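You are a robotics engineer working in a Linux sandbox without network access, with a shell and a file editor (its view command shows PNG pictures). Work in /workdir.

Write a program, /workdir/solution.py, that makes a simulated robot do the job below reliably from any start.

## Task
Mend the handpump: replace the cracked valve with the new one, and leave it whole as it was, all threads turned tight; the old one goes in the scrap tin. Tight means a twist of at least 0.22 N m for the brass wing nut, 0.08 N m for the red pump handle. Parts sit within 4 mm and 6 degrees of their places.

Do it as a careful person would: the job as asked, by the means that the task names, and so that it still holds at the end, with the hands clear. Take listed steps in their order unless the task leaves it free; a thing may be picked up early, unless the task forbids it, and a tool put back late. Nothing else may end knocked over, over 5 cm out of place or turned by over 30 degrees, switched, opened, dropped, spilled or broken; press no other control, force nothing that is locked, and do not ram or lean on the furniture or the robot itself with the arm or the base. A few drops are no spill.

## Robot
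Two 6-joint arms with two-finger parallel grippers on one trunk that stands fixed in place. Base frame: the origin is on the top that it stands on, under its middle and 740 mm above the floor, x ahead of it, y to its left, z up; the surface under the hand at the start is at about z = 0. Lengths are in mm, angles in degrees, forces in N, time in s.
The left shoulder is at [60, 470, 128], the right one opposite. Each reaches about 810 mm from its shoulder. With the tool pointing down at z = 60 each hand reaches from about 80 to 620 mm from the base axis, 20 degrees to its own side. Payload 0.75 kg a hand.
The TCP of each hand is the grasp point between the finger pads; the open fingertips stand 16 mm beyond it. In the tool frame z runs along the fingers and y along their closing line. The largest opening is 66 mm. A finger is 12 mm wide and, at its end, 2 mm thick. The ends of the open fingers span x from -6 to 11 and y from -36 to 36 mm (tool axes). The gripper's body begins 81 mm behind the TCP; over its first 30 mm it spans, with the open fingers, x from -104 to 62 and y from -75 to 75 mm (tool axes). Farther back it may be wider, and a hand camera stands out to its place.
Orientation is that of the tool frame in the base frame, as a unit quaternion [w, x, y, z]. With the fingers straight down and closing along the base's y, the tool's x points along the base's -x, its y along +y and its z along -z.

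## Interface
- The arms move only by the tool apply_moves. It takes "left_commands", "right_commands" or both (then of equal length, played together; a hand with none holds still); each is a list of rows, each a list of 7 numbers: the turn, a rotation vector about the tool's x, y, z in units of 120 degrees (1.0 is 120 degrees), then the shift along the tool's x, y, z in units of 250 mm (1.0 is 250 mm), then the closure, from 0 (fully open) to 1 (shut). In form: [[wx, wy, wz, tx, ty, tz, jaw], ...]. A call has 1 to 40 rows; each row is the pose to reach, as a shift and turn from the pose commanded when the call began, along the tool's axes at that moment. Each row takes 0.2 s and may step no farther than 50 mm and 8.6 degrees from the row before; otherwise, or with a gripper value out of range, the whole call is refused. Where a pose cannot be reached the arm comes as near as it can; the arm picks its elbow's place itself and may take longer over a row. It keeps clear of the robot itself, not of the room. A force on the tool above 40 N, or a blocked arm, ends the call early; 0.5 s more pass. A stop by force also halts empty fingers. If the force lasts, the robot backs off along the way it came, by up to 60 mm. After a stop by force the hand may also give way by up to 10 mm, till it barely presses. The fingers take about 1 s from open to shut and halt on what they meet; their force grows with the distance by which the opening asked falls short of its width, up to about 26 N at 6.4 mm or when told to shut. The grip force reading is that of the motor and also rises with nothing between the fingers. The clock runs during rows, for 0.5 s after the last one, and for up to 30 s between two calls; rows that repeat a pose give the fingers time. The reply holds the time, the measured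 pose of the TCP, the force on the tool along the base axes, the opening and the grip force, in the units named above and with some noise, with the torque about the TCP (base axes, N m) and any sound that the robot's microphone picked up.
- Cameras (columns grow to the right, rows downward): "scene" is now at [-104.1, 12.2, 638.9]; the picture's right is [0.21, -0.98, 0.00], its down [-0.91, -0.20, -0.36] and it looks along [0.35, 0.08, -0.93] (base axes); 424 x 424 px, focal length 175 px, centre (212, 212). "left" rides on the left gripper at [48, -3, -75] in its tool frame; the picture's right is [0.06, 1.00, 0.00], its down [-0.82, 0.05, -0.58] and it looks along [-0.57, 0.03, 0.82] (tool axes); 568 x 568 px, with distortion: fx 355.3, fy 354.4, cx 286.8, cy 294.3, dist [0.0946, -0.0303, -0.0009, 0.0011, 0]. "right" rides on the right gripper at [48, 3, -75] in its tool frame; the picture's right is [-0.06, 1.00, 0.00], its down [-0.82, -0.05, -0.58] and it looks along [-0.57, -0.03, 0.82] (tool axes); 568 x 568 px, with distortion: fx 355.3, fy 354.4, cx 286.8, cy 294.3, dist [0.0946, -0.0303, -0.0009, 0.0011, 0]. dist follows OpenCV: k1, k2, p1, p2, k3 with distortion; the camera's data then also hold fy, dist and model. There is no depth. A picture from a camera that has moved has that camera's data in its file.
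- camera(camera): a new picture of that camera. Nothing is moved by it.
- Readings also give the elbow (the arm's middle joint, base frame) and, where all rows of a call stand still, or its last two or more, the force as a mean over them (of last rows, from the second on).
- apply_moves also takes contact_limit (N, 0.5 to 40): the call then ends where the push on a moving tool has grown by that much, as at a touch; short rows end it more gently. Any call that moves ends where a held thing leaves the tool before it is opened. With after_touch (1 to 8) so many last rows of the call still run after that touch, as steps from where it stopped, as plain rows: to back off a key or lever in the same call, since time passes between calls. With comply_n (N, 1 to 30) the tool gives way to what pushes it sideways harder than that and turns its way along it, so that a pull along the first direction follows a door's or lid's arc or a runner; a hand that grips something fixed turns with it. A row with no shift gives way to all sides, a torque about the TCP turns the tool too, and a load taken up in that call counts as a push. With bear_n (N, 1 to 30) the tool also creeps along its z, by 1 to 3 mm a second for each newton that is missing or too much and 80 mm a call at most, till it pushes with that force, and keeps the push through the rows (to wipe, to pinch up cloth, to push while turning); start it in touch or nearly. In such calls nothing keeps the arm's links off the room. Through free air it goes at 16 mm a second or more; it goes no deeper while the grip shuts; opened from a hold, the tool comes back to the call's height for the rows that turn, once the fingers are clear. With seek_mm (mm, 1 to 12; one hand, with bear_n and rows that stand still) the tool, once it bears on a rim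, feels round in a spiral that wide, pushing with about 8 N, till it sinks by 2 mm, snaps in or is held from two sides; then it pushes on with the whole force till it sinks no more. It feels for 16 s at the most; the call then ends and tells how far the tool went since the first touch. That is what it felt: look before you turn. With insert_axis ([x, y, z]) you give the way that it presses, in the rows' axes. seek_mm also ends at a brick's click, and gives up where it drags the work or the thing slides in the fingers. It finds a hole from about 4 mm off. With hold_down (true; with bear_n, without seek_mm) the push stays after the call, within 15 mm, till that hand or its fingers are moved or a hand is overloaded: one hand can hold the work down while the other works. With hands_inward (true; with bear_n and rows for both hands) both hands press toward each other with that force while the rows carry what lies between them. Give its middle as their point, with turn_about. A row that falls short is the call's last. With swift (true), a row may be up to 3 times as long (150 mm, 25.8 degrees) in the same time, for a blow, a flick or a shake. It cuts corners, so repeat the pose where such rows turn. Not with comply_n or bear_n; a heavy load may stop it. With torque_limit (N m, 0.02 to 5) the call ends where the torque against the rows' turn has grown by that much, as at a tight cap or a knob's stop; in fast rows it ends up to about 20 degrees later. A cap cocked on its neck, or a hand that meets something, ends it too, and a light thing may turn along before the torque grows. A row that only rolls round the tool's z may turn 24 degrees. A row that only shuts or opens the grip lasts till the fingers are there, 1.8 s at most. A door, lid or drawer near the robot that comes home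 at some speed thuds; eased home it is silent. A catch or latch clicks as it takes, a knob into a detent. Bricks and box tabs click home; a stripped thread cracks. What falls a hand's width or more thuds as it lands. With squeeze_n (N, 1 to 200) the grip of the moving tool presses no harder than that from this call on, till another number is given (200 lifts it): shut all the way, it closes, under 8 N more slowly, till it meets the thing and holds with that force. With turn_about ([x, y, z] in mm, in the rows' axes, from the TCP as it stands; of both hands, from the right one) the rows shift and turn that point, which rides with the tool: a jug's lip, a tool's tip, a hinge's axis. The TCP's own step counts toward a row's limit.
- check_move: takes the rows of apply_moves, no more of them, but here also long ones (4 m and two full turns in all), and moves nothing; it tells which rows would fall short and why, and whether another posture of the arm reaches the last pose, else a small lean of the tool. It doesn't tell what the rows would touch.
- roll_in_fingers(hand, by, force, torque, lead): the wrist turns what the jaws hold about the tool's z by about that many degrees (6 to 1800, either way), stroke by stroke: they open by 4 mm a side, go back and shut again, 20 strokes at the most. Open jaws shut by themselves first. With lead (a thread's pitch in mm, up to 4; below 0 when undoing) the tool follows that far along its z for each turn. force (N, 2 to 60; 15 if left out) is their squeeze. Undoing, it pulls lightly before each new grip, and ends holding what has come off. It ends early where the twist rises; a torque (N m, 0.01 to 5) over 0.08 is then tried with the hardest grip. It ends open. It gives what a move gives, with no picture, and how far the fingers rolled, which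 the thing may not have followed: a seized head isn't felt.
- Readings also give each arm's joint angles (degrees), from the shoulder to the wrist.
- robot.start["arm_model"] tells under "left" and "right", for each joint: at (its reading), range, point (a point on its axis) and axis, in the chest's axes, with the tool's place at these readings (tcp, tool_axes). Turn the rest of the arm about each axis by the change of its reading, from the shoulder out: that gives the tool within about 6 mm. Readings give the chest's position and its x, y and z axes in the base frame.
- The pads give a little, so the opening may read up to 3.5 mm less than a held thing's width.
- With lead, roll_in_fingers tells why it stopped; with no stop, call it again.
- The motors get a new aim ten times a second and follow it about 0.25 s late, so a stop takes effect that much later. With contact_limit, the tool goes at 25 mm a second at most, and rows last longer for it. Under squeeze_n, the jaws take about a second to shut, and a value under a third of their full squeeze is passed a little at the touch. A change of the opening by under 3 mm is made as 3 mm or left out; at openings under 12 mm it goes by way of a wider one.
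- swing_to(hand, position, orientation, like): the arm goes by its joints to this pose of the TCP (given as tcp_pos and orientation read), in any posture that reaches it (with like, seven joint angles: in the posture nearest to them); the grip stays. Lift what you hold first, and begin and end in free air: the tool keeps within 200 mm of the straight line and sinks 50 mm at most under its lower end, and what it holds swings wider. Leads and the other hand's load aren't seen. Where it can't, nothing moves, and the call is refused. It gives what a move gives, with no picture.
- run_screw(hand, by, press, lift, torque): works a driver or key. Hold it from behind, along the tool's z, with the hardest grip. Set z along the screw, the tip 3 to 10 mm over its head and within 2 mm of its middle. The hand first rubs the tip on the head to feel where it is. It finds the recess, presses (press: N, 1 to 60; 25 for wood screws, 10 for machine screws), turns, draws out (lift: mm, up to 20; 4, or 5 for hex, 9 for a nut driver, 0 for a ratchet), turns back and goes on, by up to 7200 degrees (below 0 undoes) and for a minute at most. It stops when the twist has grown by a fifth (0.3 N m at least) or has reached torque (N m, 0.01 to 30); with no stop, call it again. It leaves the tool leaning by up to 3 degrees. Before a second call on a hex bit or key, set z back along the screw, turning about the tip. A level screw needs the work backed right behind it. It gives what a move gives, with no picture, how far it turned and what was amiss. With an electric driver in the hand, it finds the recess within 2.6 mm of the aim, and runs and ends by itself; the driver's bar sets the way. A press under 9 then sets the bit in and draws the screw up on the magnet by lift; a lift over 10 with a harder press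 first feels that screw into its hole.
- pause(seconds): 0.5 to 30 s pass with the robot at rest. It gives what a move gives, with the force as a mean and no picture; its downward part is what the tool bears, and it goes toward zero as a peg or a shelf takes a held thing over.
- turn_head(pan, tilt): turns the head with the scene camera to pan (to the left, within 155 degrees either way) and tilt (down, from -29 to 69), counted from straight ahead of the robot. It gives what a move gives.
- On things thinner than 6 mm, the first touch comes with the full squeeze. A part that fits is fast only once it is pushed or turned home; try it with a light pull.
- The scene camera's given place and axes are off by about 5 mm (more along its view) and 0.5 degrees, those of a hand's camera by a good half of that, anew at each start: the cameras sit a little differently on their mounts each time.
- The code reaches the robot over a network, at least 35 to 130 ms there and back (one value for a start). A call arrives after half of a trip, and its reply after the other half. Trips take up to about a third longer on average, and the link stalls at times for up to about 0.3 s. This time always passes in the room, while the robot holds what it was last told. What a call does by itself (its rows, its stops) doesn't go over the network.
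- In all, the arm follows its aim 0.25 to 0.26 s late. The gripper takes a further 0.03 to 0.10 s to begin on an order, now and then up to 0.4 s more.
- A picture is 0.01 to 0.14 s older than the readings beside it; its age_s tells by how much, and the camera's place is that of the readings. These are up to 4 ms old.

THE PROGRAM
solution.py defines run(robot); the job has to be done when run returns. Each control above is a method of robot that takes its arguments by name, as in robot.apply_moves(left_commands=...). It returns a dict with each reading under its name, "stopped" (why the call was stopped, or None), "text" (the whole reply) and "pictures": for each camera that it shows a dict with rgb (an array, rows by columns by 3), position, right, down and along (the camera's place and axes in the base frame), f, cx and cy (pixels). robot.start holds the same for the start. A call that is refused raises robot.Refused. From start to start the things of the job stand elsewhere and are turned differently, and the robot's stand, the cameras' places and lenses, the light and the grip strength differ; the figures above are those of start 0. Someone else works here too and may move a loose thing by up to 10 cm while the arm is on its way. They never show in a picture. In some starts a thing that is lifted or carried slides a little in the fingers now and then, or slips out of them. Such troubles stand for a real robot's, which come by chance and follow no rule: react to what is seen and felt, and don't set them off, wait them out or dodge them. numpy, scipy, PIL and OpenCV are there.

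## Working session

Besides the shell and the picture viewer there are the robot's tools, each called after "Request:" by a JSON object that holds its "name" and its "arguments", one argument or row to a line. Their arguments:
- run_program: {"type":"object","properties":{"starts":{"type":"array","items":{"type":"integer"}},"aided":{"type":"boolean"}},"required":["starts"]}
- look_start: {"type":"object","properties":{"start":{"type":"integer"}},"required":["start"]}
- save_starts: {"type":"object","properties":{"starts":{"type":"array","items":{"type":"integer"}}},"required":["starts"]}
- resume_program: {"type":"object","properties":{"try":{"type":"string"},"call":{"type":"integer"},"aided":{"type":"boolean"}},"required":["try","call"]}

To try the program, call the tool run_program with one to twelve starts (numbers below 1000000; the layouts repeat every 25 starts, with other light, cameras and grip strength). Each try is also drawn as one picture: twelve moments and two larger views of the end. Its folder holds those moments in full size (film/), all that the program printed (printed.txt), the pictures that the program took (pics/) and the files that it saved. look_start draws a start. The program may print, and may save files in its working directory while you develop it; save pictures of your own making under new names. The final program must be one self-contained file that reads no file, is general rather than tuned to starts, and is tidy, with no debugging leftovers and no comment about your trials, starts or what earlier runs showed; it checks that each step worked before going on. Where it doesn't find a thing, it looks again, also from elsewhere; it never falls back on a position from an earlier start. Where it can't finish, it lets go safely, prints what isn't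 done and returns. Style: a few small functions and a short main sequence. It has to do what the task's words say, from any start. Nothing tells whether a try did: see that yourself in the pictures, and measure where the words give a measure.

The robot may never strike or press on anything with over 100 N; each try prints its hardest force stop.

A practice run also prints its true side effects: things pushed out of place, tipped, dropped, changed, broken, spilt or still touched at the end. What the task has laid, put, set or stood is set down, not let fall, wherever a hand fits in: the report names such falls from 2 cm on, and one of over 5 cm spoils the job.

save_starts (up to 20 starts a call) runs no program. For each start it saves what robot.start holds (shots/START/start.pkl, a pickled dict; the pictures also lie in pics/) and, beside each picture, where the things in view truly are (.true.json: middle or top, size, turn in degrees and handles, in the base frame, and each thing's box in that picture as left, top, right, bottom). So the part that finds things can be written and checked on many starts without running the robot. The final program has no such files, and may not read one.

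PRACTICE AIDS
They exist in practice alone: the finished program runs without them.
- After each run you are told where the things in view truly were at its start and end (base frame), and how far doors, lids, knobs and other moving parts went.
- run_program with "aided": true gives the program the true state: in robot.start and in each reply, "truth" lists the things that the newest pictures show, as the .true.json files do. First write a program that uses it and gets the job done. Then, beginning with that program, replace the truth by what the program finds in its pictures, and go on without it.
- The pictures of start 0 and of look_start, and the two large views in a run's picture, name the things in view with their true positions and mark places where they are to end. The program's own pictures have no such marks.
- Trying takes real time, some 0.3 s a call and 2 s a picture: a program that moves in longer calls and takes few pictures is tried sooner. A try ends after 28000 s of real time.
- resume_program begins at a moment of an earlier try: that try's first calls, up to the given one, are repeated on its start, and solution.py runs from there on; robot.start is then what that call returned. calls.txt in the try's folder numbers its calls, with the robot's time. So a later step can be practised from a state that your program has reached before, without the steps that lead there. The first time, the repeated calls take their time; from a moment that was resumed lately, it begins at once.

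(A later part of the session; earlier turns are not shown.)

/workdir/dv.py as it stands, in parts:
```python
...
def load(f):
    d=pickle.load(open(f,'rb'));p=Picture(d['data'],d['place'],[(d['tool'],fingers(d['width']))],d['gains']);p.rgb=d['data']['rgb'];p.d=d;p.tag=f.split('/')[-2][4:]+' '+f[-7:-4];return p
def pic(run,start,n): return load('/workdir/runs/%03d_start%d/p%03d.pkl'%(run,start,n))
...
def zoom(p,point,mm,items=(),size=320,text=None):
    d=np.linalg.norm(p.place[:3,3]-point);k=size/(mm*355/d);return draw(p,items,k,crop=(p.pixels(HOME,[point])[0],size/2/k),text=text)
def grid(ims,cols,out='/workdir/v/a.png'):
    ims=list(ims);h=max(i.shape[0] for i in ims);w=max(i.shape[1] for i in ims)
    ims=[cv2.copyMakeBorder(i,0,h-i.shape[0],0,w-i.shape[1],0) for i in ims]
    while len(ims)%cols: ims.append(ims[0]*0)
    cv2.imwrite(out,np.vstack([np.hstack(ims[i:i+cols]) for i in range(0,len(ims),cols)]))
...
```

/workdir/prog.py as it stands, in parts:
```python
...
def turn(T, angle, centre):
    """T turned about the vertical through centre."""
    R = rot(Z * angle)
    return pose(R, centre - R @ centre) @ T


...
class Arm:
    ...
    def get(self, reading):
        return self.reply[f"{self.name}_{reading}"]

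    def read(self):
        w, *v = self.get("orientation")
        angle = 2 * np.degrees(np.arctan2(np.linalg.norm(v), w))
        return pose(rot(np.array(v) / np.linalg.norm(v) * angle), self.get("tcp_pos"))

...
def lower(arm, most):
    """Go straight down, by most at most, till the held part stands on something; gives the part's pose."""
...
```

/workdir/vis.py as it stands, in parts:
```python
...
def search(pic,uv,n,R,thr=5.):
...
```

```bash
cd /workdir && python3 - <<'E'
import pickle,glob
last=None
for f in sorted(glob.glob('runs/030_start2/p[0-9]*.pkl')):
    d=pickle.load(open(f,'rb'))
    n=int(f[-7:-4])
    if n in (3,) or n>135 and n%6==0:
        print(n,d['name'],[(t['name'][-6:],t.get('centre'),t.get('yaw'),t.get('tilt'),t.get('foot_top_z')) for t in d['truth'] if any(k in t['name'] for k in ('plate','nut','barrel'))])
d=pickle.load(open('runs/030_start2/p200.pkl','rb'))
for t in d['truth']: print(t)
E
grep -E "tighten|turned|on stud|see left nut|see left wing" runs/024_start3/log.txt | tail -22 | cut -c1-200; cat runs/030_start2/printed.txt; ls runs/030_start2 | grep -v "^p[0-9]"
```

```text
3 left [('barrel', [105.0, 80.0, 85.0], -90.0, 0, [35.0, 135.0]), (' plate', [130.0, 80.0, 141.0], -90.0, 0, [135.0, 147.0]), ('ng nut', [130.0, 140.0, 158.0], -90.0, 0, [147.0, 170.0])]
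138 right [('barrel', [105.0, 81.0, 94.0], -89.0, 1, [43.0, 144.0]), (' plate', [403.0, -299.0, 30.0], -91.0, 0, [24.0, 36.0])]
144 right [('barrel', [104.0, 79.0, 91.0], -89.0, 0, [41.0, 141.0]), (' plate', [403.0, -299.0, 30.0], -91.0, 0, [24.0, 36.0])]
150 right [('barrel', [105.0, 79.0, 85.0], -89.0, 0, [35.0, 135.0]), (' plate', [403.0, -299.0, 30.0], -91.0, 0, [24.0, 36.0]), ('ng nut', [432.0, -166.0, 12.0], 179.0, 0, [0.0, 23.0])]
156 left [('barrel', [106.0, 79.0, 85.0], -89.0, 0, [35.0, 135.0]), (' plate', [130.0, 81.0, 141.0], -89.0, 0, [135.0, 147.0]), ('ng nut', [432.0, -166.0, 12.0], 179.0, 0, [0.0, 23.0])]
162 left [('barrel', [106.0, 79.0, 85.0], -89.0, 0, [35.0, 135.0]), (' plate', [130.0, 81.0, 168.0], -90.0, 0, [162.0, 175.0]), ('ng nut', [432.0, -166.0, 12.0], 179.0, 0, [0.0, 23.0])]
168 left [('barrel', [106.0, 79.0, 85.0], -89.0, 0, [35.0, 135.0]), (' plate', [131.0, 81.0, 141.0], -90.0, 0, [135.0, 147.0]), ('ng nut', [63.0, 310.0, 12.0], 159.0, 0, [0.0, 23.0])]
174 left [('barrel', [106.0, 79.0, 85.0], -89.0, 0, [35.0, 135.0]), (' plate', [131.0, 81.0, 141.0], -90.0, 0, [135.0, 147.0]), ('ng nut', [130.0, 140.0, 165.0], 5.0, 0, [153.0, 176.0]), ('ng nut', [432.0, -166.0, 12.0], 179.0, 0, [0.0, 23.0])]
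180 left [('barrel', [106.0, 79.0, 85.0], -89.0, 0, [35.0, 135.0]), (' plate', [131.0, 81.0, 141.0], -90.0, 0, [135.0, 147.0]), ('ng nut', [130.0, 140.0, 163.0], -177.0, 0, [151.0, 174.0]), ('ng nut', [432.0, -166.0, 12.0], 179.0, 0, [0.0, 23.0])]
186 left [('barrel', [106.0, 79.0, 85.0], -89.0, 0, [35.0, 135.0]), (' plate', [131.0, 81.0, 141.0], -90.0, 0, [135.0, 147.0]), ('ng nut', [130.0, 140.0, 161.0], 4.0, 0, [150.0, 173.0]), ('ng nut', [432.0, -166.0, 12.0], 179.0, 0, [0.0, 23.0])]
192 left [('barrel', [106.0, 79.0, 85.0], -89.0, 0, [35.0, 135.0]), (' plate', [131.0, 81.0, 141.0], -90.0, 0, [135.0, 147.0]), ('ng nut', [130.0, 140.0, 159.0], -178.0, 0, [148.0, 171.0]), ('ng nut', [432.0, -166.0, 12.0], 179.0, 0, [0.0, 23.0])]
198 left [('barrel', [105.0, 79.0, 85.0], -88.0, 0, [35.0, 135.0]), (' plate', [130.0, 81.0, 142.0], -89.0, 2, [133.0, 151.0]), ('ng nut', [130.0, 140.0, 158.0], 5.0, 0, [146.0, 169.0]), ('ng nut', [432.0, -166.0, 12.0], 179.0, 0, [0.0, 23.0])]
204 left [('barrel', [105.0, 78.0, 85.0], -88.0, 0, [35.0, 135.0]), (' plate', [130.0, 80.0, 143.0], -89.0, 4, [131.0, 155.0]), ('ng nut', [130.0, 140.0, 157.0], 47.0, 0, [145.0, 168.0])]
210 left [('barrel', [105.0, 78.0, 85.0], -89.0, 0, [35.0, 135.0]), (' plate', [129.0, 80.0, 143.0], -90.0, 4, [131.0, 154.0]), ('ng nut', [130.0, 140.0, 156.0], -25.0, 0, [145.0, 168.0])]
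216 right [('barrel', [105.0, 78.0, 85.0], -89.0, 0, [35.0, 135.0]), (' plate', [129.0, 80.0, 143.0], -90.0, 4, [131.0, 154.0]), ('ng nut', [130.0, 140.0, 156.0], -25.0, 0, [145.0, 168.0]), ('ng nut', [130.0, 20.0, 165.0], -175.0, 0, [154.0, 177.0])]
222 right [('barrel', [105.0, 79.0, 85.0], -88.0, 1, [34.0, 136.0]), (' plate', [129.0, 81.0, 142.0], -90.0, 4, [131.0, 153.0]), ('ng nut', [130.0, 140.0, 156.0], -24.0, 0, [145.0, 168.0]), ('ng nut', [130.0, 20.0, 164.0], -165.0, 0, [153.0, 176.0])]
228 right [('barrel', [105.0, 79.0, 85.0], -88.0, 1, [34.0, 136.0]), (' plate', [129.0, 81.0, 142.0], -91.0, 4, [131.0, 153.0]), ('ng nut', [130.0, 140.0, 156.0], -19.0, 0, [145.0, 168.0]), ('ng nut', [130.0, 20.0, 164.0], 121.0, 0, [152.0, 175.0])]
234 right [('barrel', [106.0, 79.0, 85.0], -89.0, 1, [34.0, 136.0]), (' plate', [130.0, 81.0, 142.0], -91.0, 4, [131.0, 153.0]), ('ng nut', [130.0, 140.0, 156.0], -8.0, 0, [145.0, 168.0]), ('ng nut', [130.0, 20.0, 164.0], 119.0, 0, [152.0, 175.0])]
240 right [('barrel', [106.0, 79.0, 85.0], -89.0, 1, [34.0, 136.0]), (' plate', [130.0, 81.0, 142.0], -91.0, 4, [131.0, 153.0]), ('ng nut', [130.0, 140.0, 156.0], -4.0, 0, [145.0, 168.0]), ('ng nut', [130.0, 20.0, 164.0], 120.0, 0, [152.0, 175.0])]
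246 right [('barrel', [106.0, 78.0, 85.0], -88.0, 1, [34.0, 136.0]), (' plate', [130.0, 81.0, 142.0], -91.0, 4, [131.0, 153.0]), ('ng nut', [130.0, 140.0, 156.0], -2.0, 0, [145.0, 168.0]), ('ng nut', [130.0, 20.0, 164.0], 109.0, 0, [152.0, 175.0])]
{'name': 'new valve', 'centre': [129.0, 82.0, 40.0], 'size': [56.0, 56.0, 21.0], 'yaw': -82.0, 'tilt': 0, 'foot_top_z': [30.0, 51.0]}
{'name': 'pump barrel', 'centre': [105.0, 79.0, 85.0], 'size': [58.0, 107.0, 100.0], 'yaw': -88.0, 'tilt': 0, 'foot_top_z': [35.0, 135.0]}
{'name': 'pump piston', 'centre': [131.0, 80.0, 130.0], 'size': [46.0, 46.0, 159.0], 'yaw': -90.0, 'tilt': 0, 'foot_top_z': [51.0, 210.0]}
{'name': 'pump head plate', 'centre': [130.0, 81.0, 143.0], 'size': [150.0, 58.0, 12.0], 'yaw': -89.0, 'tilt': 3, 'foot_top_z': [132.0, 153.0]}
{'name': 'brass wing nut', 'centre': [130.0, 140.0, 157.0], 'size': [40.0, 18.0, 23.0], 'yaw': -175.0, 'tilt': 0, 'foot_top_z': [145.0, 168.0]}
{'name': 'brass wing nut', 'centre': [432.0, -166.0, 12.0], 'size': [40.0, 18.0, 23.0], 'yaw': 179.0, 'tilt': 0, 'foot_top_z': [0.0, 23.0]}
{'name': 'red pump handle', 'centre': [131.0, 80.0, 215.0], 'size': [72.0, 18.0, 27.0], 'yaw': -90.0, 'tilt': 0, 'foot_top_z': [201.0, 228.0]}
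{'name': 'cis scrap', 'top': [96.0, -277.0, 4.0], 'size': [114.0, 114.0], 'yaw': -72.0}
{'name': 'leaflet', 'centre': [341.0, 326.0, 133.0], 'size': [420.0, 193.0, 265.0], 'yaw': -103.0, 'tilt': 0, 'foot_top_z': [0.0, 265.0]}
{'name': 'press ring', 'centre': [280.0, -160.0, 18.0], 'size': [51.0, 51.0, 36.0], 'yaw': -98.0, 'tilt': 0, 'foot_top_z': [0.0, 36.0]}
{'name': 'scrap tin', 'centre': [96.0, -277.0, 15.0], 'size': [120.0, 120.0, 30.0], 'yaw': -72.0, 'tilt': 0, 'foot_top_z': [0.0, 30.0]}
 488.0 c357 turned p[  5.   60.7 172.2] side 2 lean 49 F[-2.0, 4.7, -3.8] M[-0.06, 0.07, 0.1] w16.8/32.9
 498.8 c365 turned p[  3.7  60.5 174.5] side 1 lean 49 F[-3.3, 5.8, -2.0] M[-0.4, -0.01, 0.1] w38.9/32.9
 509.2 c372 turned p[  4.6  60.7 171.9] side 2 lean 48 F[-3.4, 2.3, -2.7] M[-0.16, -0.02, 0.11] w16.8/32.9
 520.4 c380 turned p[  3.1  60.4 173.7] side 2 lean 47 F[-1.4, 4.4, -2.2] M[-0.41, -0.04, 0.15] w38.9/33.0
 533.1 c390 turned p[  6.5  60.7 168.6] side 2 lean 48 F[-2.4, 2.5, -3.3] M[-0.17, -0.03, 0.09] w16.8/32.8
 543.6 c397 turned p[  2.7  60.4 172.9] side 2 lean 48 F[-2.4, 3.8, -5.2] M[-0.27, 0.08, 0.12] w38.6/33.0
 556.3 c407 turned p[  4.7  60.5 171.5] side 2 lean 48 F[-1.8, 1.6, -4.4] M[-0.18, 0.04, 0.11] w16.8/33.2
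 568.2 c415 turned p[  3.3  60.7 172.3] side 2 lean 48 F[-0.8, 1.4, -6.3] M[-0.27, -0.08, 0.16] w38.9/32.7
 578.6 c422 turned p[  4.   60.5 170.8] side 1 lean 48 F[-2.8, 2.7, -1.2] M[-0.21, -0.08, 0.09] w16.8/32.9
 589.3 c429 turned p[  2.2  60.7 172.7] side 2 lean 49 F[-2.6, 5.1, -4.9] M[-0.12, 0.04, 0.09] w38.9/33.4
 600.2 c437 turned p[  2.9  60.4 170.4] side 2 lean 48 F[-2.4, 5.9, -2.2] M[-0.21, -0.02, 0.08] w16.8/33.0
 612.3 c447 turned p[  2.6  60.5 171.9] side 2 lean 48 F[-1.2, 3.9, -3.8] M[-0.4, 0.01, 0.09] w38.9/32.8
 622.5 c454 turned p[  4.1  60.8 168.6] side 2 lean 48 F[-2.3, 4.1, -3.4] M[-0.13, 0.0, 0.08] w16.8/33.2
 632.7 c461 turned p[  2.2  60.5 172. ] side 1 lean 48 F[-3.1, 4.7, -3.0] M[-0.38, -0.01, 0.07] w38.9/33.2
 643.1 c468 turned p[  4.   60.9 169. ] side 2 lean 49 F[-3.9, 8.4, -2.7] M[-0.08, 0.06, 0.05] w16.8/32.9
 654.7 c476 turned p[  3.1  60.3 170. ] side 2 lean 48 F[0.9, 0.3, 1.2] M[0.07, -0.08, -0.02] w38.9/32.4
 664.8 c485 tighten -4.00 -3.65 p[  0.8  66.  168.5] side 89 lean 48 F[-1.3, -0.9, -2.2] M[-0.08, 0.06, 0.16] w16.8/33.1 TRUE[nut [0, 60, 158] yaw -84.0 tilt 0 z [147.0, 170.0]]
 665.8 c486 tighten -8.00 -7.86 p[  1.1  65.5 168.2] side 85 lean 48 F[-0.5, 3.7, 0.2] M[0.0, 0.0, 0.12] w16.6/32.7 TRUE[nut [0, 60, 158] yaw -84.0 tilt 0 z [147.0, 170.0]]
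 666.7 c487 tighten -12.00 -12.21 p[  1.4  65.  168.4] side 80 lean 48 F[-1.0, 4.0, -0.9] M[0.08, 0.23, -0.01] w16.1/33.3 TRUE[nut [0, 60, 158] yaw -84.0 tilt 0 z [147.0, 170.0]]
 667.7 c488 tighten -16.00 -15.68 p[  1.8  65.1 168.5] side 77 lean 49 F[-0.5, -1.0, -2.0] M[0.01, 0.0, 0.11] w15.9/33.0 TRUE[nut [0, 60, 158] yaw -84.0 tilt 0 z [147.0, 170.0]]
 668.7 c489 tighten -20.00 -19.80 p[  2.   65.9 168.2] side 73 lean 49 F[-1.5, -0.4, -1.3] M[0.04, -0.04, 0.28] w15.9/33.0 TRUE[nut [0, 60, 158] yaw -84.0 tilt 0 z [147.0, 170.0]]
 669.6 c490 tighten -24.00 -23.43 p[  2.2  65.  168.5] side 69 lean 49 F[-2.7, 4.0, 0.1] M[0.06, -0.19, 0.66] w16.1/33.0 TRUE[nut [0, 60, 158] yaw -84.0 tilt 0 z [147.0, 170.0]]
<run_path>.Trouble: the right hand has no way there
t 2138.9
calls.txt
ck_0.pk
ck_1.pk
ck_10.pk
ck_11.pk
ck_12.pk
ck_2.pk
ck_3.pk
ck_4.pk
ck_5.pk
ck_6.pk
ck_7.pk
ck_8.pk
ck_9.pk
film
film.png
log.txt
paths.pk
pics
printed.txt
solution.py
```

```bash
cd /workdir
python3 - <<'E'
import re,glob
# contact data of lower(): last 5 steps of each descent
for s in (0,9,13,21):
    L=open(f'runs/030_start{s}/log.txt').read().split('\n');seq=[];ck=None
    for l in L:
        if 'CHECKPOINT' in l: ck=l.split()[-1]
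        m=re.search(r'down ([\d.]+) \[(.*?)\] \[(.*?)\]',l)
        if m: seq.append((float(m[1]),float(m[2].split()[-1]),float(m[3].split(',')[-1])))
        elif seq and 'STOP' not in l:
            if ck!='9': print(s,'ck',ck,' '.join('%d:%.1f/%.0fN'%x for x in seq[-7:]))
            seq=[]
E
for s in 0 2 9 10 13 21; do ./lg 30 $s "insert" 150 | grep -v plate; done
```

```text
0 ck 0 2:-3.1/1N 4:-4.9/3N 6:-4.8/13N
0 ck 1 2:-1.6/0N 4:-3.9/0N 6:-6.3/1N 8:-7.3/1N 10:-7.4/6N
0 ck 3 4:-3.6/-4N 6:-5.0/-5N 8:-6.8/1N 10:-7.0/2N 12:-7.2/3N 14:-7.7/3N 16:-7.9/5N
0 ck 4 2:-2.3/-4N 4:-3.3/-6N 6:-5.3/-6N 8:-5.4/2N 10:-5.4/7N
0 ck 5 4:-6.5/0N 6:-6.3/1N 8:-7.9/-2N 10:-8.1/1N 12:-8.2/2N 14:-8.0/3N 16:-8.3/6N
0 ck 6 2:-3.2/-0N 4:-4.6/-1N 6:-5.5/7N
0 ck 7 4:-4.3/0N 6:-6.1/1N 8:-7.7/-0N 10:-9.7/0N 12:-11.7/0N 14:-13.8/4N 16:-13.9/10N
0 ck 8 2:-2.3/-5N 4:-4.3/-4N 6:-5.6/-6N 8:-6.7/-6N 10:-8.2/-2N 12:-8.3/5N 14:-8.3/8N
0 ck 8 2:-2.4/-2N 4:-2.6/-6N 6:-4.8/-4N 8:-5.5/-4N 10:-7.5/-3N 12:-7.7/2N 14:-7.7/5N
0 ck 8 2:0.2/-5N 4:-1.9/-5N 6:-4.2/-5N 8:-6.9/-5N 10:-7.5/-3N 12:-7.7/0N 14:-7.6/3N
9 ck 0 2:-1.8/0N 4:-3.3/1N 6:-6.4/4N 8:-6.5/8N
9 ck 1 2:-1.1/0N 4:-2.9/-0N 6:-4.8/0N 8:-6.4/3N 10:-6.4/4N 12:-6.5/6N
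9 ck 3 2:-2.2/-3N 4:-3.0/-4N 6:-5.3/-3N 8:-5.9/-1N 10:-6.1/4N 12:-6.2/6N
9 ck 4 2:-5.6/-5N 4:-5.1/-6N 6:-4.8/-5N 8:-6.1/4N 10:-6.2/2N 12:-6.2/3N 14:-6.2/8N
9 ck 5 2:-3.0/0N 4:-4.2/-2N 6:-3.9/-1N 8:-5.5/6N
9 ck 6 2:-2.9/1N 4:-4.5/1N 6:-5.9/3N 8:-6.4/4N 10:-6.4/10N
13 ck 0 2:-3.0/1N 4:-5.2/1N 6:-5.5/3N 8:-5.8/14N
13 ck 1 2:-2.9/0N 4:-4.4/0N 6:-5.5/4N 8:-5.5/5N
13 ck 3 2:-2.0/-3N 4:-3.7/-4N 6:-6.5/-2N 8:-6.5/1N 10:-6.6/2N 12:-6.4/6N
13 ck 4 4:-2.3/-6N 6:-3.1/-7N 8:-4.2/-5N 10:-8.5/-5N 12:-9.6/-5N 14:-9.8/2N 16:-9.9/7N
13 ck 5 2:-1.4/0N 4:-4.6/1N 6:-5.5/0N 8:-6.7/6N
13 ck 6 2:-1.9/-0N 4:-4.2/1N 6:-5.4/4N 8:-5.6/7N
13 ck 7 2:-3.1/0N 4:-5.0/-0N 6:-5.0/5N
13 ck 7 4:-3.7/-1N 6:-4.3/0N 8:-8.0/1N 10:-9.4/-1N 12:-12.4/0N 14:-14.2/4N 16:-14.3/6N
13 ck 8 2:-0.6/-6N 4:-3.5/-5N 6:-4.1/-6N 8:-6.8/-4N 10:-8.5/-4N 12:-8.5/-2N 14:-8.7/8N
21 ck 0 2:-2.1/0N 4:-4.5/0N 6:-5.9/3N 8:-6.1/10N
21 ck 1 2:-0.7/2N 4:-3.5/1N 6:-4.9/1N 8:-6.7/3N 10:-6.8/5N 12:-6.9/8N
21 ck 3 4:-2.2/-4N 6:-4.0/-4N 8:-6.6/-4N 10:-7.5/-0N 12:-7.6/1N 14:-8.0/3N 16:-8.2/6N
21 ck 4 2:-6.5/-4N 4:-5.3/-6N 6:-6.7/-6N 8:-6.6/-6N 10:-9.1/-4N 12:-9.3/0N 14:-9.3/6N
21 ck 5 2:-4.3/1N 4:-2.6/-0N 6:-4.5/-0N 8:-6.8/4N 10:-6.8/2N 12:-6.9/6N
21 ck 6 2:-1.5/0N 4:-4.1/1N 6:-5.7/1N 8:-5.7/4N 10:-5.9/11N
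21 ck 7 4:-4.8/-0N 6:-7.8/-0N 8:-8.6/-0N 10:-10.5/0N 12:-12.7/0N 14:-13.5/2N 16:-13.6/8N
21 ck 8 2:-2.5/-5N 4:-2.7/-6N 6:-4.5/-5N 8:-7.0/-4N 10:-8.1/-3N 12:-8.0/3N 14:-8.0/8N
21 ck 8 2:-1.6/-5N 4:-3.6/-5N 6:-5.6/-4N 8:-7.7/-5N 10:-8.4/-1N 12:-8.4/1N 14:-8.5/4N
1079.2 c775 insert new valve (0, 0) ([0. -0.3 30. ] yaw -59.9 t0.2) T[valve [0, 0, 41] yaw -131.0 t0 z [30.0, 51.0]]
1119.3 c808 insert barrel (0, 0) ([-0.3 -3.2 35.4] yaw 0.5 t0.4) T[barrel [-25, -2, 85] yaw -90.0 t1 z [35.0, 135.0]]
1131.5 c823 insert barrel (0, 0) ([-0. -3.4 35.8] yaw -0.8 t0.7) T[barrel [-25, -2, 85] yaw -90.0 t1 z [34.0, 136.0]]
1159.9 c858 insert barrel (0, 0) ([-0.6 -2.4 35.6] yaw 0.2 t1.0) T[barrel [-25, -1, 85] yaw -91.0 t0 z [35.0, 135.0]]
1015.5 c789 insert new valve (0, 0) ([-0.1 -0.2 30. ] yaw -31.1 t0.0) T[valve [0, 0, 40] yaw -82.0 t0 z [30.0, 51.0]]
1055.2 c827 insert barrel (0, 0) ([-0.1 -3.5 35.5] yaw -0.8 t0.6) T[barrel [-25, -3, 85] yaw -89.0 t1 z [34.0, 136.0]]
1070.6 c848 insert barrel (0, 0) ([0.7 -3.6 35.4] yaw 0.6 t0.5) T[barrel [-24, -2, 85] yaw -89.0 t1 z [34.0, 136.0]]
1084.0 c868 insert barrel (0, 0) ([1.2 -2.8 35. ] yaw -0.3 t0.8) T[barrel [-24, -2, 85] yaw -90.0 t0 z [35.0, 135.0]]
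1096.2 c886 insert barrel (0, -1) ([-0.8 -2.4 41.3] yaw -0.5 t0.8) T[barrel [-26, -1, 91] yaw -89.0 t0 z [41.0, 141.0]]
1107.5 c902 insert barrel (0, 1) ([0.4 -2.6 35.3] yaw 0.6 t0.7) T[barrel [-24, -1, 85] yaw -89.0 t0 z [35.0, 135.0]]
1045.8 c765 insert new valve (0, 0) ([-0.1 -1.3 30. ] yaw -60.1 t0.4) T[valve [0, -1, 41] yaw 17.0 t0 z [30.0, 51.0]]
1059.9 c791 insert new valve (0, 0) ([-1.1 -0.9 30. ] yaw 0.5 t0.6) T[valve [-1, -1, 41] yaw 136.0 t0 z [30.0, 51.0]]
1105.0 c834 insert barrel (0, 0) ([-0.8 -5.7 36. ] yaw 0.9 t1.2) T[barrel [-26, -3, 85] yaw -89.0 t1 z [34.0, 136.0]]
1017.0 c772 insert new valve (0, 0) ([-1.1 0.7 30. ] yaw -29.8 t0.1) T[valve [-1, 1, 40] yaw -150.0 t0 z [30.0, 51.0]]
1078.8 c836 insert barrel (0, 0) ([-0.8 -4. 35.9] yaw 0.4 t0.9) T[barrel [-25, -3, 85] yaw -88.0 t1 z [35.0, 136.0]]
1097.2 c861 insert barrel (0, 0) ([0.5 -2. 35.4] yaw 0.3 t0.2) T[barrel [-25, -2, 85] yaw -89.0 t0 z [35.0, 135.0]]
```

```bash
cd /workdir && cat dry.py | head -70; cat dv.py | head -60; ./lg 30 5 "TROUBLE|PIC|STOP|spot|take|place|see|pull" 200 | tail -42 | head -22
```

```text
# kinematic dry run of prog.run over layouts: python3 dry.py starts... 
import sys,inspect,collections
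from pl import *
import prog
S0=dict(s=0,bench=None,want=0,worst={},move={})
def quat(R):
    v=np.radians(rotvec(R));a=np.linalg.norm(v);return [np.cos(a/2),*(v/a*np.sin(a/2))]
def where():
    n=[f.function for f in inspect.stack(0)][::-1];n=[x for x in n if x not in('<module>','run','send','follow','move','where','audit','main','settle','<genexpr>','<lambda>','call')];return '/'.join(n[-3:])
def audit(arm,G,q):
    T=inv(arm.origin())@G;s=S0['s'];Pn,r,n0=body(arm.name,T,arm.get('grip_width'),q);b=S0['bench'];d={}
    own=Pn[:n0];extra=apply(T@arm.held,np.vstack([x.dots for x in arm.load.shape])[::5]) if arm.load else np.zeros((0,3))
    if arm.load and arm.load.name=='piston': extra=np.vstack([extra,apply(T@arm.held@upright(Z*24,-25),PLATE[0].dots)])
    A=np.vstack([Pn,extra]);R=np.r_[r,np.zeros(len(extra))]
    d['leaf']=(sbox(apply(LEAF[s],A),[0,-210,0],[40,210,303])-R).min()
    for k in('mast','ring'): d[k]=(OB[k](A)-R).min()
    d['bases']=min(scyl(np.vstack([own,extra]),-70,y,90,0,90).min() for y in(390,-550))
    free=arm.load is not None and np.hypot(*((T@arm.held)[:2,3]-(arm.load.seat if arm.load.seat is not None else HOME)[:2,3]))>3
    B=A if free else Pn;RB=R if free else r
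    if not(S0.get('nutwork')): d['studs']=(OB['studs'](B)-RB).min()
    d['base']=(OB['base'](B)-RB).min()
    for p in (b.parts if b else []):
        if p is arm.load or (p.name=='piston' and any(a.load is b.plate for a in S0['arms'])) or p is S0.get('target') or p.pose is None or any(a.load is p for a in S0['arms']): continue
        Q=apply(inv(p.pose),B);near=np.linalg.norm(Q[:,:2],axis=1)<160
        if near.any(): d[p.name]=min(((Q[near]@so.planes[:,:3].T+so.planes[:,3]).max(1)-RB[near]).min() for so in p.shape)
    for a in S0['arms']:
        if a is not arm:
            o,ro,_=body(a.name,a.here(),66,a.joints());from scipy.spatial import cKDTree
            dd,i=cKDTree(o[::3]).query(Pn[::3]);d['other']=(dd-ro[::3][i]-r[::3]).min()
    d['limit']=np.minimum(q-LIM[:,0],LIM[:,1]-q).min()*3+5
    k=min(d,key=d.get);tag=arm.name[0]+' '+where()+' '+(arm.load.name if arm.load else S0['target'].name if S0.get('target') else '')
    if d[k]<S0['worst'].get((tag,k),(LIMIT,))[0]: S0['worst'][tag,k]=(d[k],s,T[:3,3].round().astype(int).tolist(),np.round(q).astype(int).tolist() if k=='limit' else '')
def send(arm,poses,**o):
    q=arm.joints();n=arm.name+'_';Arm.reply=dict(Arm.reply)
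    for i,G in enumerate(poses):
        g=gap(arm.command,G);assert np.linalg.norm(g[:3])<8.6 and np.linalg.norm(g[3:])<50
        arm.command=G;q=arm.solve(G,q);S0['rows']+=1
        if np.abs(gap(G,arm.chain(q)[2])).max()>1: print('unreachable',S0['s'],where(),(G[:3,3]-O).round())
        if np.linalg.norm(g)>1.5: audit(arm,G,q)
    arm.reply[n+'tcp_pos']=G[:3,3];arm.reply[n+'orientation']=quat(G[:3,:3]);arm.reply[n+'joint angles']=np.insert(q,2,0)
    arm.reply[n+'grip_width']=S0['want'] if arm.jaw==1 and not arm.load else arm.get('grip_width') if arm.jaw==1 else 66*(1-arm.jaw)
Arm.send=send;Arm.may_go=Arm.reaches;Arm.SOFT=np.zeros(6)
def fol(arm,path,**o):
    q=arm.joints();poses=[arm.command]
    for T in path:
        q=arm.aim(T,q);q[0]=min(q[0],arm.WAIST+1);poses+=between(poses[-1],arm.chain(q)[2],45,8.5)
    send(arm,poses[1:])
Arm.follow=fol;Arm.settle=lambda *a,**k:None
class Pic:
    def has(s,c,T,p):
        p=apply(T,p)+Z*2;return 1.*((OB['ring'](p)>0)&(OB['base'](p)>0)&(OB['mast'](p)>0)&(sbox(apply(LEAF[S0['s']],p),[0,-210,-9],[300,210,303])>0))
Arm.picture=lambda a:Pic();Arm.learn=lambda *a,**k:True
def patch(name,f): setattr(prog,name,f)
_init=Arm.__init__
def init(a,*x): _init(a,*x);a.pump=pose(p=O);S0['arms'].append(a)
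Arm.__init__=init
_b=Bench.__init__
def binit(b,*x): _b(b,*x);S0['bench']=b
Bench.__init__=binit
patch('find_pump',lambda a:a.look([160,60,130]-O,50,10,380))
def spot(p,part):
    L=LAY[S0['s']]
    if part.name=='new valve' and part.pose is part.seat: return upright([*S0['move'].get('valve',L['valve'][0]),0]-O)
    if part.pose is not None: return part.pose
    t=L['tin'] or LAY[0]['tin'];return upright([*t[0],0]-O,t[1])
patch('spot_on_top',spot)
patch('locate',lambda p,part,T,*a,**k:T.copy())
patch('comes_off',lambda arm:(arm.here()@arm.held)[2,3]>154.5)
_c=prog.close_on
def close_on(arm,part,hold,width,*a):
# offline helpers
from prog import *
import prog,pickle,glob,os
prog.LOG[0]=open('/dev/null','w')
def load(f):
    d=pickle.load(open(f,'rb'));p=Picture(d['data'],d['place'],[(d['tool'],fingers(d['width']))],d['gains']);p.rgb=d['data']['rgb'];p.d=d;p.tag=f.split('/')[-2][4:]+' '+f[-7:-4];return p
def pic(run,start,n): return load('/workdir/runs/%03d_start%d/p%03d.pkl'%(run,start,n))
def draw(p,items=(),k=1.,flip=True,crop=None,text=None):
    im=cv2.resize(p.rgb[:,:,::-1],None,fx=k,fy=k,interpolation=cv2.INTER_CUBIC if k>1 else cv2.INTER_AREA)
    for n,(T,shape) in enumerate(items):
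        Q,_,_=p.outline(T,shape,[it for j,it in enumerate(items) if j!=n],step=5/k)
        for u in p.pixels(T,Q): cv2.circle(im,tuple((((u+.5)*k-.5)*16).astype(int)),12,[(255,0,255),(255,255,0),(0,255,255)][n%3],-1,cv2.LINE_AA,4)
    if crop is not None:
        c,h=crop;c=(np.array(c)*k).astype(int);h=int(round(h*k));im=cv2.copyMakeBorder(im,h,h,h,h,0);c=c.clip(0,len(im)-2*h);im=im[c[1]:c[1]+2*h,c[0]:c[0]+2*h]
    im=np.ascontiguousarray(im[::-1,::-1] if flip else im);cv2.putText(im,p.tag if text is None else text,(4,16),0,.5,(0,255,255),1);return im
def zoom(p,point,mm,items=(),size=320,text=None):
    d=np.linalg.norm(p.place[:3,3]-point);k=size/(mm*355/d);return draw(p,items,k,crop=(p.pixels(HOME,[point])[0],size/2/k),text=text)
def grid(ims,cols,out='/workdir/v/a.png'):
    ims=list(ims);h=max(i.shape[0] for i in ims);w=max(i.shape[1] for i in ims)
    ims=[cv2.copyMakeBorder(i,0,h-i.shape[0],0,w-i.shape[1],0) for i in ims]
    while len(ims)%cols: ims.append(ims[0]*0)
    cv2.imwrite(out,np.vstack([np.hstack(ims[i:i+cols]) for i in range(0,len(ims),cols)]))
def seen(run,start,call,what):
    import re
    L=open('/workdir/runs/%03d_start%d/log.txt'%(run,start)).read().split('\n')
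    i=[k for k,l in enumerate(L) if ' see ' in l and what in l and int(l.split()[1][1:])>=call][0]
    n=int([l for l in L[:i] if ' PIC ' in l][-1].split()[3]);m=re.search(r'\(\[(.*?)\] yaw (\S+)',L[i])
    return pic(run,start,n),upright([float(v) for v in m.group(1).split()],float(m.group(2)))
if __name__=='__main__':
    import sys
    a=sys.argv[1:];k=float(a[0]);cols=int(a[1]);run=int(a[2]);ims=[]
    for x in a[3:]:
        if ':' in x: s,x=x.split(':')
        lo,_,hi=x.partition('-');ims+=[draw(pic(run,int(s),n),k=k) for n in range(int(lo),int(hi or lo)+1)]
    grid(ims,cols)
420.4 c286 PIC 60 left
420.4 c286 spot left nut 0.47 0.8219128 0.92 ([-605.8 -13.7 -0.3] yaw 11.8 t0.0) T[nut [-72, 268, 9] yaw 28.0 t90 z [-7.0, 24.0]]
420.4 c286 spot left nut 0.58 0.7065499 1.00 ([-70.6 267.4 0. ] yaw 48.9 t0.0) T[nut [-72, 268, 9] yaw 28.0 t90 z [-7.0, 24.0]]
420.4 c286 spot left nut 0.37 0.6956466 0.56 ([-653.9 392.8 -0.4] yaw 165.2 t0.0) T[nut [-72, 268, 9] yaw 28.0 t90 z [-7.0, 24.0]]
420.4 c286 spot left nut 0.43 0.7129957 0.57 ([-650.6 480.1 -0.4] yaw 158.6 t0.0) T[nut [-72, 268, 9] yaw 28.0 t90 z [-7.0, 24.0]]
423.3 c289 PIC 61 left
423.3 c289 spot left nut 0.43 0.25081185 0.92 ([212.4 178.3 0. ] yaw 66.9 t0.1) T[nut [-72, 268, 9] yaw 28.0 t90 z [-7.0, 24.0]]
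423.3 c289 spot left nut 0.53 0.3732213 0.45 ([-75.3 263.9 0. ] yaw 164.0 t0.0) T[nut [-72, 268, 9] yaw 28.0 t90 z [-7.0, 24.0]]
425.4 c291 PIC 62 left
425.4 c291 spot left nut 0.56 0.82012105 1.00 ([-109.8 136.4 0.1] yaw 23.6 t0.0) T[nut [-72, 268, 9] yaw 28.0 t90 z [-7.0, 24.0]]
425.4 c291 spot left nut 0.33 0.81002516 0.48 ([304.2 189.8 -0.1] yaw 120.7 t0.0) T[nut [-72, 268, 9] yaw 28.0 t90 z [-7.0, 24.0]]
428.4 c294 PIC 63 left
428.4 c294 spot left nut 0.44 0.92419124 0.97 ([-104.7 139.6 0. ] yaw 44.0 t0.0) T[nut [-72, 268, 9] yaw 28.0 t90 z [-7.0, 24.0]]
428.4 c294 spot left nut 0.44 0.77584547 1.00 ([-67.6 267. 0. ] yaw 64.7 t0.0) T[nut [-72, 268, 9] yaw 28.0 t90 z [-7.0, 24.0]]
428.4 c294 spot left nut 0 0.51025176 0.14 ([1.8 -276.7 0. ] yaw 90.0 t0.0) T[nut [0, -60, 158] yaw -90.0 t0 z [147.0, 170.0]]
432.4 c298 PIC 64 left
432.4 c298 spot left nut 0.27 0.2624405 0.29 ([-100.6 140.4 0. ] yaw 27.0 t0.0) T[nut [-72, 268, 9] yaw 28.0 t90 z [-7.0, 24.0]]
435.8 c301 PIC 65 left
435.8 c301 TROUBLE the left nut was not found p[58.7 10.9 245.6] side -141 lean 0 F[1.5, -4.0, 1.0] w51.5/0.0
437.0 c303 take left nut 20.34 p[-62.2 222.5 20.5] side -17 lean 48
445.3 c307 PIC 66 left
445.3 c307 see left nut 0.02 [0.01 0.01 -1.36 0.57 0.17 -0.03] ([-67.2 224.1 -0. ] yaw -18.0 t0.0) T[nut [-72, 268, 9] yaw 28.0 t90 z [-7.0, 24.0]]
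```

```bash
cd /workdir && for s in 13 2; do ./lg 30 $s "down|insert|line_up|see barrel" 170 8 9 | tail -n +5 | cut -d' ' -f3- | head -42; done
```

```text
line_up [-0.79 0.1 0.28 -0.52 -1.68 12.98]
see barrel 0.84 [0.09 0.04 -0.83 0.56 -0.69 -0.03] ([1.6 -0.5 43.6] yaw -0.6 t0.4) T[barrel [-24, 0, 93] yaw -91.0 t1 z [42.0, 144.0]]
line_up [0.29 -0.32 -0.64 1.61 -0.54 0.1 ]
see barrel 0.86 [0.06 -0.02 0.18 0.15 -0.22 0.41] ([0.4 -0.3 44.4] yaw 0.2 t0.2) T[barrel [-25, 0, 94] yaw -90.0 t1 z [43.0, 144.0]]
line_up [0.13 -0.14 0.21 0.41 -0.33 0.88]
down 2.00 [-0.52 0.13 -0.27 -1.48 -1.03 -0.6 ] [-0.2, 0.1, -6.0]
down 4.00 [-0.22 -0.11 -0.04 0.03 -0.12 -3.54] [-0.3, -0.3, -5.0]
down 6.00 [-0.25 -0.25 0.09 0.15 -0.7 -4.07] [-0.7, -0.1, -5.6]
down 8.00 [-0.21 0.06 0.47 -0.34 0.17 -6.75] [-0.3, 0.8, -4.3]
down 10.00 [-0.21 0.07 0.48 -0.13 -0.24 -8.46] [0.7, -0.3, -4.0]
down 12.00 [-0.4 -0.04 0.52 -0.11 -1.04 -8.49] [0.4, 0.4, -1.6]
down 14.00 [-1. 0.08 0.52 -0.39 -2.48 -8.7 ] [-0.2, 2.9, 7.7]
see barrel 0.70 [1.93 -0.93 0.27 -0.11 4.69 0.26] ([-1. -1. 36.2] yaw 1.2 t1.0) T[barrel [-26, -3, 85] yaw -89.0 t1 z [34.0, 136.0]]
insert barrel (0, 0) ([-0.8 -5.7 36. ] yaw 0.9 t1.2) T[barrel [-26, -3, 85] yaw -89.0 t1 z [34.0, 136.0]]
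see barrel 0.78 [-0.37 -0.09 0.42 0.56 3.56 -0.07] ([-0.3 -2.1 35.9] yaw 1.3 t0.4) T[barrel [-25, -2, 85] yaw -88.0 t0 z [35.0, 135.0]]
line_up [-0.4 0.01 -0.09 0.85 -1.55 13.06]
see barrel 0.81 [-0.02 -0.16 -1.01 0.28 -0.29 -0.39] ([0.5 -0.3 42.7] yaw -0.8 t0.4) T[barrel [-25, 0, 92] yaw -89.0 t1 z [42.0, 143.0]]
line_up [0.12 -0.33 -0.83 0.52 -0.34 -0.82]
down 2.00 [-0.11 0.22 0.02 -1.02 0.34 -2.23] [0.2, -0.1, -4.5]
down 4.00 [-0.3 0.1 -0.01 -0.94 -0.36 -3.32] [-0.4, -0.1, -5.3]
down 6.00 [-0.3 0.1 -0.02 -0.45 -0.73 -5.63] [0.3, 0.3, -4.3]
down 8.00 [-0.17 0.05 -0.13 -0.35 -1.03 -7.13] [0.3, 0.4, -3.1]
down 10.00 [-0.42 0.05 -0.11 -0.47 -1.42 -7.23] [0.1, 2.7, 2.5]
down 12.00 [-0.67 0.07 0.06 -0.49 -2.02 -7.23] [0.2, 3.0, 6.1]
see barrel 0.72 [0.11 -0.3 1.92 0.27 0.74 -0.02] ([0.2 -2.8 35.4] yaw 1.1 t0.7) T[barrel [-25, -3, 85] yaw -89.0 t1 z [34.0, 136.0]]
insert barrel (0, 0) ([-0.1 -3.5 35.5] yaw -0.8 t0.6) T[barrel [-25, -3, 85] yaw -89.0 t1 z [34.0, 136.0]]
see barrel 0.79 [0.35 -0.39 1.9 0.57 0.83 -0.05] ([-0.4 1. 45. ] yaw 1.0 t0.8) T[barrel [-25, 0, 95] yaw -89.0 t2 z [44.0, 146.0]]
line_up [0.76 -0.33 1. -0.35 0.99 1.47]
see barrel 0.80 [0.35 0.01 0.31 0.02 0.16 -0.39] ([-0. -0.2 43.1] yaw 0.5 t0.4) T[barrel [-25, 0, 93] yaw -90.0 t1 z [43.0, 143.0]]
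line_up [0.38 -0.12 0.51 -0.01 -0.22 -0.38]
down 2.00 [-0.28 -0.04 -0.23 -0.52 -0.59 -0.81] [0.5, 0.4, -4.2]
down 4.00 [-0.22 0.14 -0.12 -0.73 -0.96 -2.64] [0.2, 0.0, -5.5]
down 6.00 [-0.24 0.01 0.09 -0.55 -0.55 -5.21] [0.2, -0.4, -3.9]
down 8.00 [-0.1 -0.07 -0.17 0.57 0.18 -7.01] [-0.3, -0.3, -4.8]
down 10.00 [-0.34 -0.01 0.15 0.84 -0.5 -8.11] [1.6, 1.1, -3.6]
down 12.00 [-0.55 -0.14 0.03 1.23 -1.31 -8. ] [-0.4, 1.5, -1.6]
down 14.00 [-0.72 -0.1 -0.07 1.02 -1.7 -8.02] [1.5, 3.2, 7.3]
see barrel 0.76 [0.41 -0.27 -0.19 0.45 1.12 0.28] ([1.2 -2.5 35.7] yaw 0.4 t0.4) T[barrel [-24, -2, 85] yaw -89.0 t1 z [34.0, 136.0]]
insert barrel (0, 0) ([0.7 -3.6 35.4] yaw 0.6 t0.5) T[barrel [-24, -2, 85] yaw -89.0 t1 z [34.0, 136.0]]
see barrel 0.80 [0.58 -0.59 -1.12 0.88 1.25 0.27] ([0.3 0.5 46.5] yaw -0.5 t1.2) T[barrel [-25, 0, 96] yaw -90.0 t2 z [45.0, 147.0]]
line_up [1.08 -0.39 -0.55 0.25 0.53 2.95]
see barrel 0.82 [0.16 0.37 1.1 -0.29 -0.13 0.15] ([-0.3 0.6 43.9] yaw 1.0 t0.4) T[barrel [-25, 1, 94] yaw -89.0 t1 z [43.0, 144.0]]
line_up [0.29 0.22 1. -0.32 0.56 0.41]
see barrel 0.87 [-0.16 -0.06 -0.49 0.18 -0.09 -0.32] ([0.4 -0.3 43.6] yaw -0.1 t0.1) T[barrel [-25, 0, 93] yaw -90.0 t0 z [43.0, 144.0]]
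line_up [-0.12 -0.05 -0.1 0.4 -0.26 0.09]
down 2.00 [-0.16 -0.23 -0.11 0.69 -0.81 -0.48] [0.2, 0.2, -4.6]
down 4.00 [-0.28 -0.29 -0.21 0.77 -0.78 -3.08] [-0.4, -0.3, -4.3]
down 6.00 [-0.16 0.05 -0.12 0.47 -1.04 -4.53] [-0.2, 0.2, -4.8]
down 8.00 [-0.18 -0.08 0.1 1.25 -0.92 -7.21] [0.7, 0.3, -4.2]
down 10.00 [-0.31 0.1 -0.13 0.74 -0.68 -8.54] [1.7, 0.1, -2.6]
down 12.00 [-0.37 -0.08 -0.26 0.73 -1. -8.63] [0.2, 2.0, 0.1]
down 14.00 [-0.63 -0.06 -0.18 0.71 -1.49 -8.73] [0.1, 2.0, 2.7]
see barrel 0.78 [0.13 -0.1 -0.95 -0.28 0.3 0.14] ([0.9 -2.5 35.1] yaw -1.2 t0.7) T[barrel [-24, -2, 85] yaw -90.0 t0 z [35.0, 135.0]]
insert barrel (0, 0) ([1.2 -2.8 35. ] yaw -0.3 t0.8) T[barrel [-24, -2, 85] yaw -90.0 t0 z [35.0, 135.0]]
see barrel 0.85 [0.14 -0.03 0.62 -0.19 0.37 0.24] ([0.2 1.2 46.7] yaw 0.2 t0.3) T[barrel [-25, 1, 97] yaw -90.0 t1 z [46.0, 147.0]]
line_up [0.3 0. 0.18 0.2 2.19 3.2 ]
see barrel 0.84 [0.17 -0.14 -0.85 0.07 0.17 -0.08] ([0. -1.4 43.3] yaw -1.1 t0.1) T[barrel [-25, -1, 93] yaw -90.0 t1 z [43.0, 143.0]]
```

```bash
cd /workdir && python3 - <<'E'
from dv import *
ims=[]
for n in (50,51,52,53,54,60,63,66):
    p=pic(30,5,n);t=[t for t in p.d['truth'] if 'nut' in t['name'] and t['centre'][2]<50]
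    print(n,t)
    ims.append(zoom(p,np.array([-72,268,9.]),70,size=300))
grid(ims,4)
E
```

```text
50 []
51 []
52 [{'name': 'brass wing nut', 'centre': [58.0, 348.0, 9.0], 'size': [40.0, 18.0, 23.0], 'yaw': 28.0, 'tilt': 90, 'foot_top_z': [-7.0, 24.0]}]
53 [{'name': 'brass wing nut', 'centre': [58.0, 348.0, 9.0], 'size': [40.0, 18.0, 23.0], 'yaw': 28.0, 'tilt': 90, 'foot_top_z': [-7.0, 24.0]}]
54 [{'name': 'brass wing nut', 'centre': [58.0, 348.0, 9.0], 'size': [40.0, 18.0, 23.0], 'yaw': 28.0, 'tilt': 90, 'foot_top_z': [-7.0, 24.0]}]
60 [{'name': 'brass wing nut', 'centre': [58.0, 348.0, 9.0], 'size': [40.0, 18.0, 23.0], 'yaw': 28.0, 'tilt': 90, 'foot_top_z': [-7.0, 24.0]}]
63 [{'name': 'brass wing nut', 'centre': [58.0, 348.0, 9.0], 'size': [40.0, 18.0, 23.0], 'yaw': 28.0, 'tilt': 90, 'foot_top_z': [-7.0, 24.0]}]
66 [{'name': 'brass wing nut', 'centre': [58.0, 348.0, 9.0], 'size': [40.0, 18.0, 23.0], 'yaw': 28.0, 'tilt': 90, 'foot_top_z': [-7.0, 24.0]}]
```

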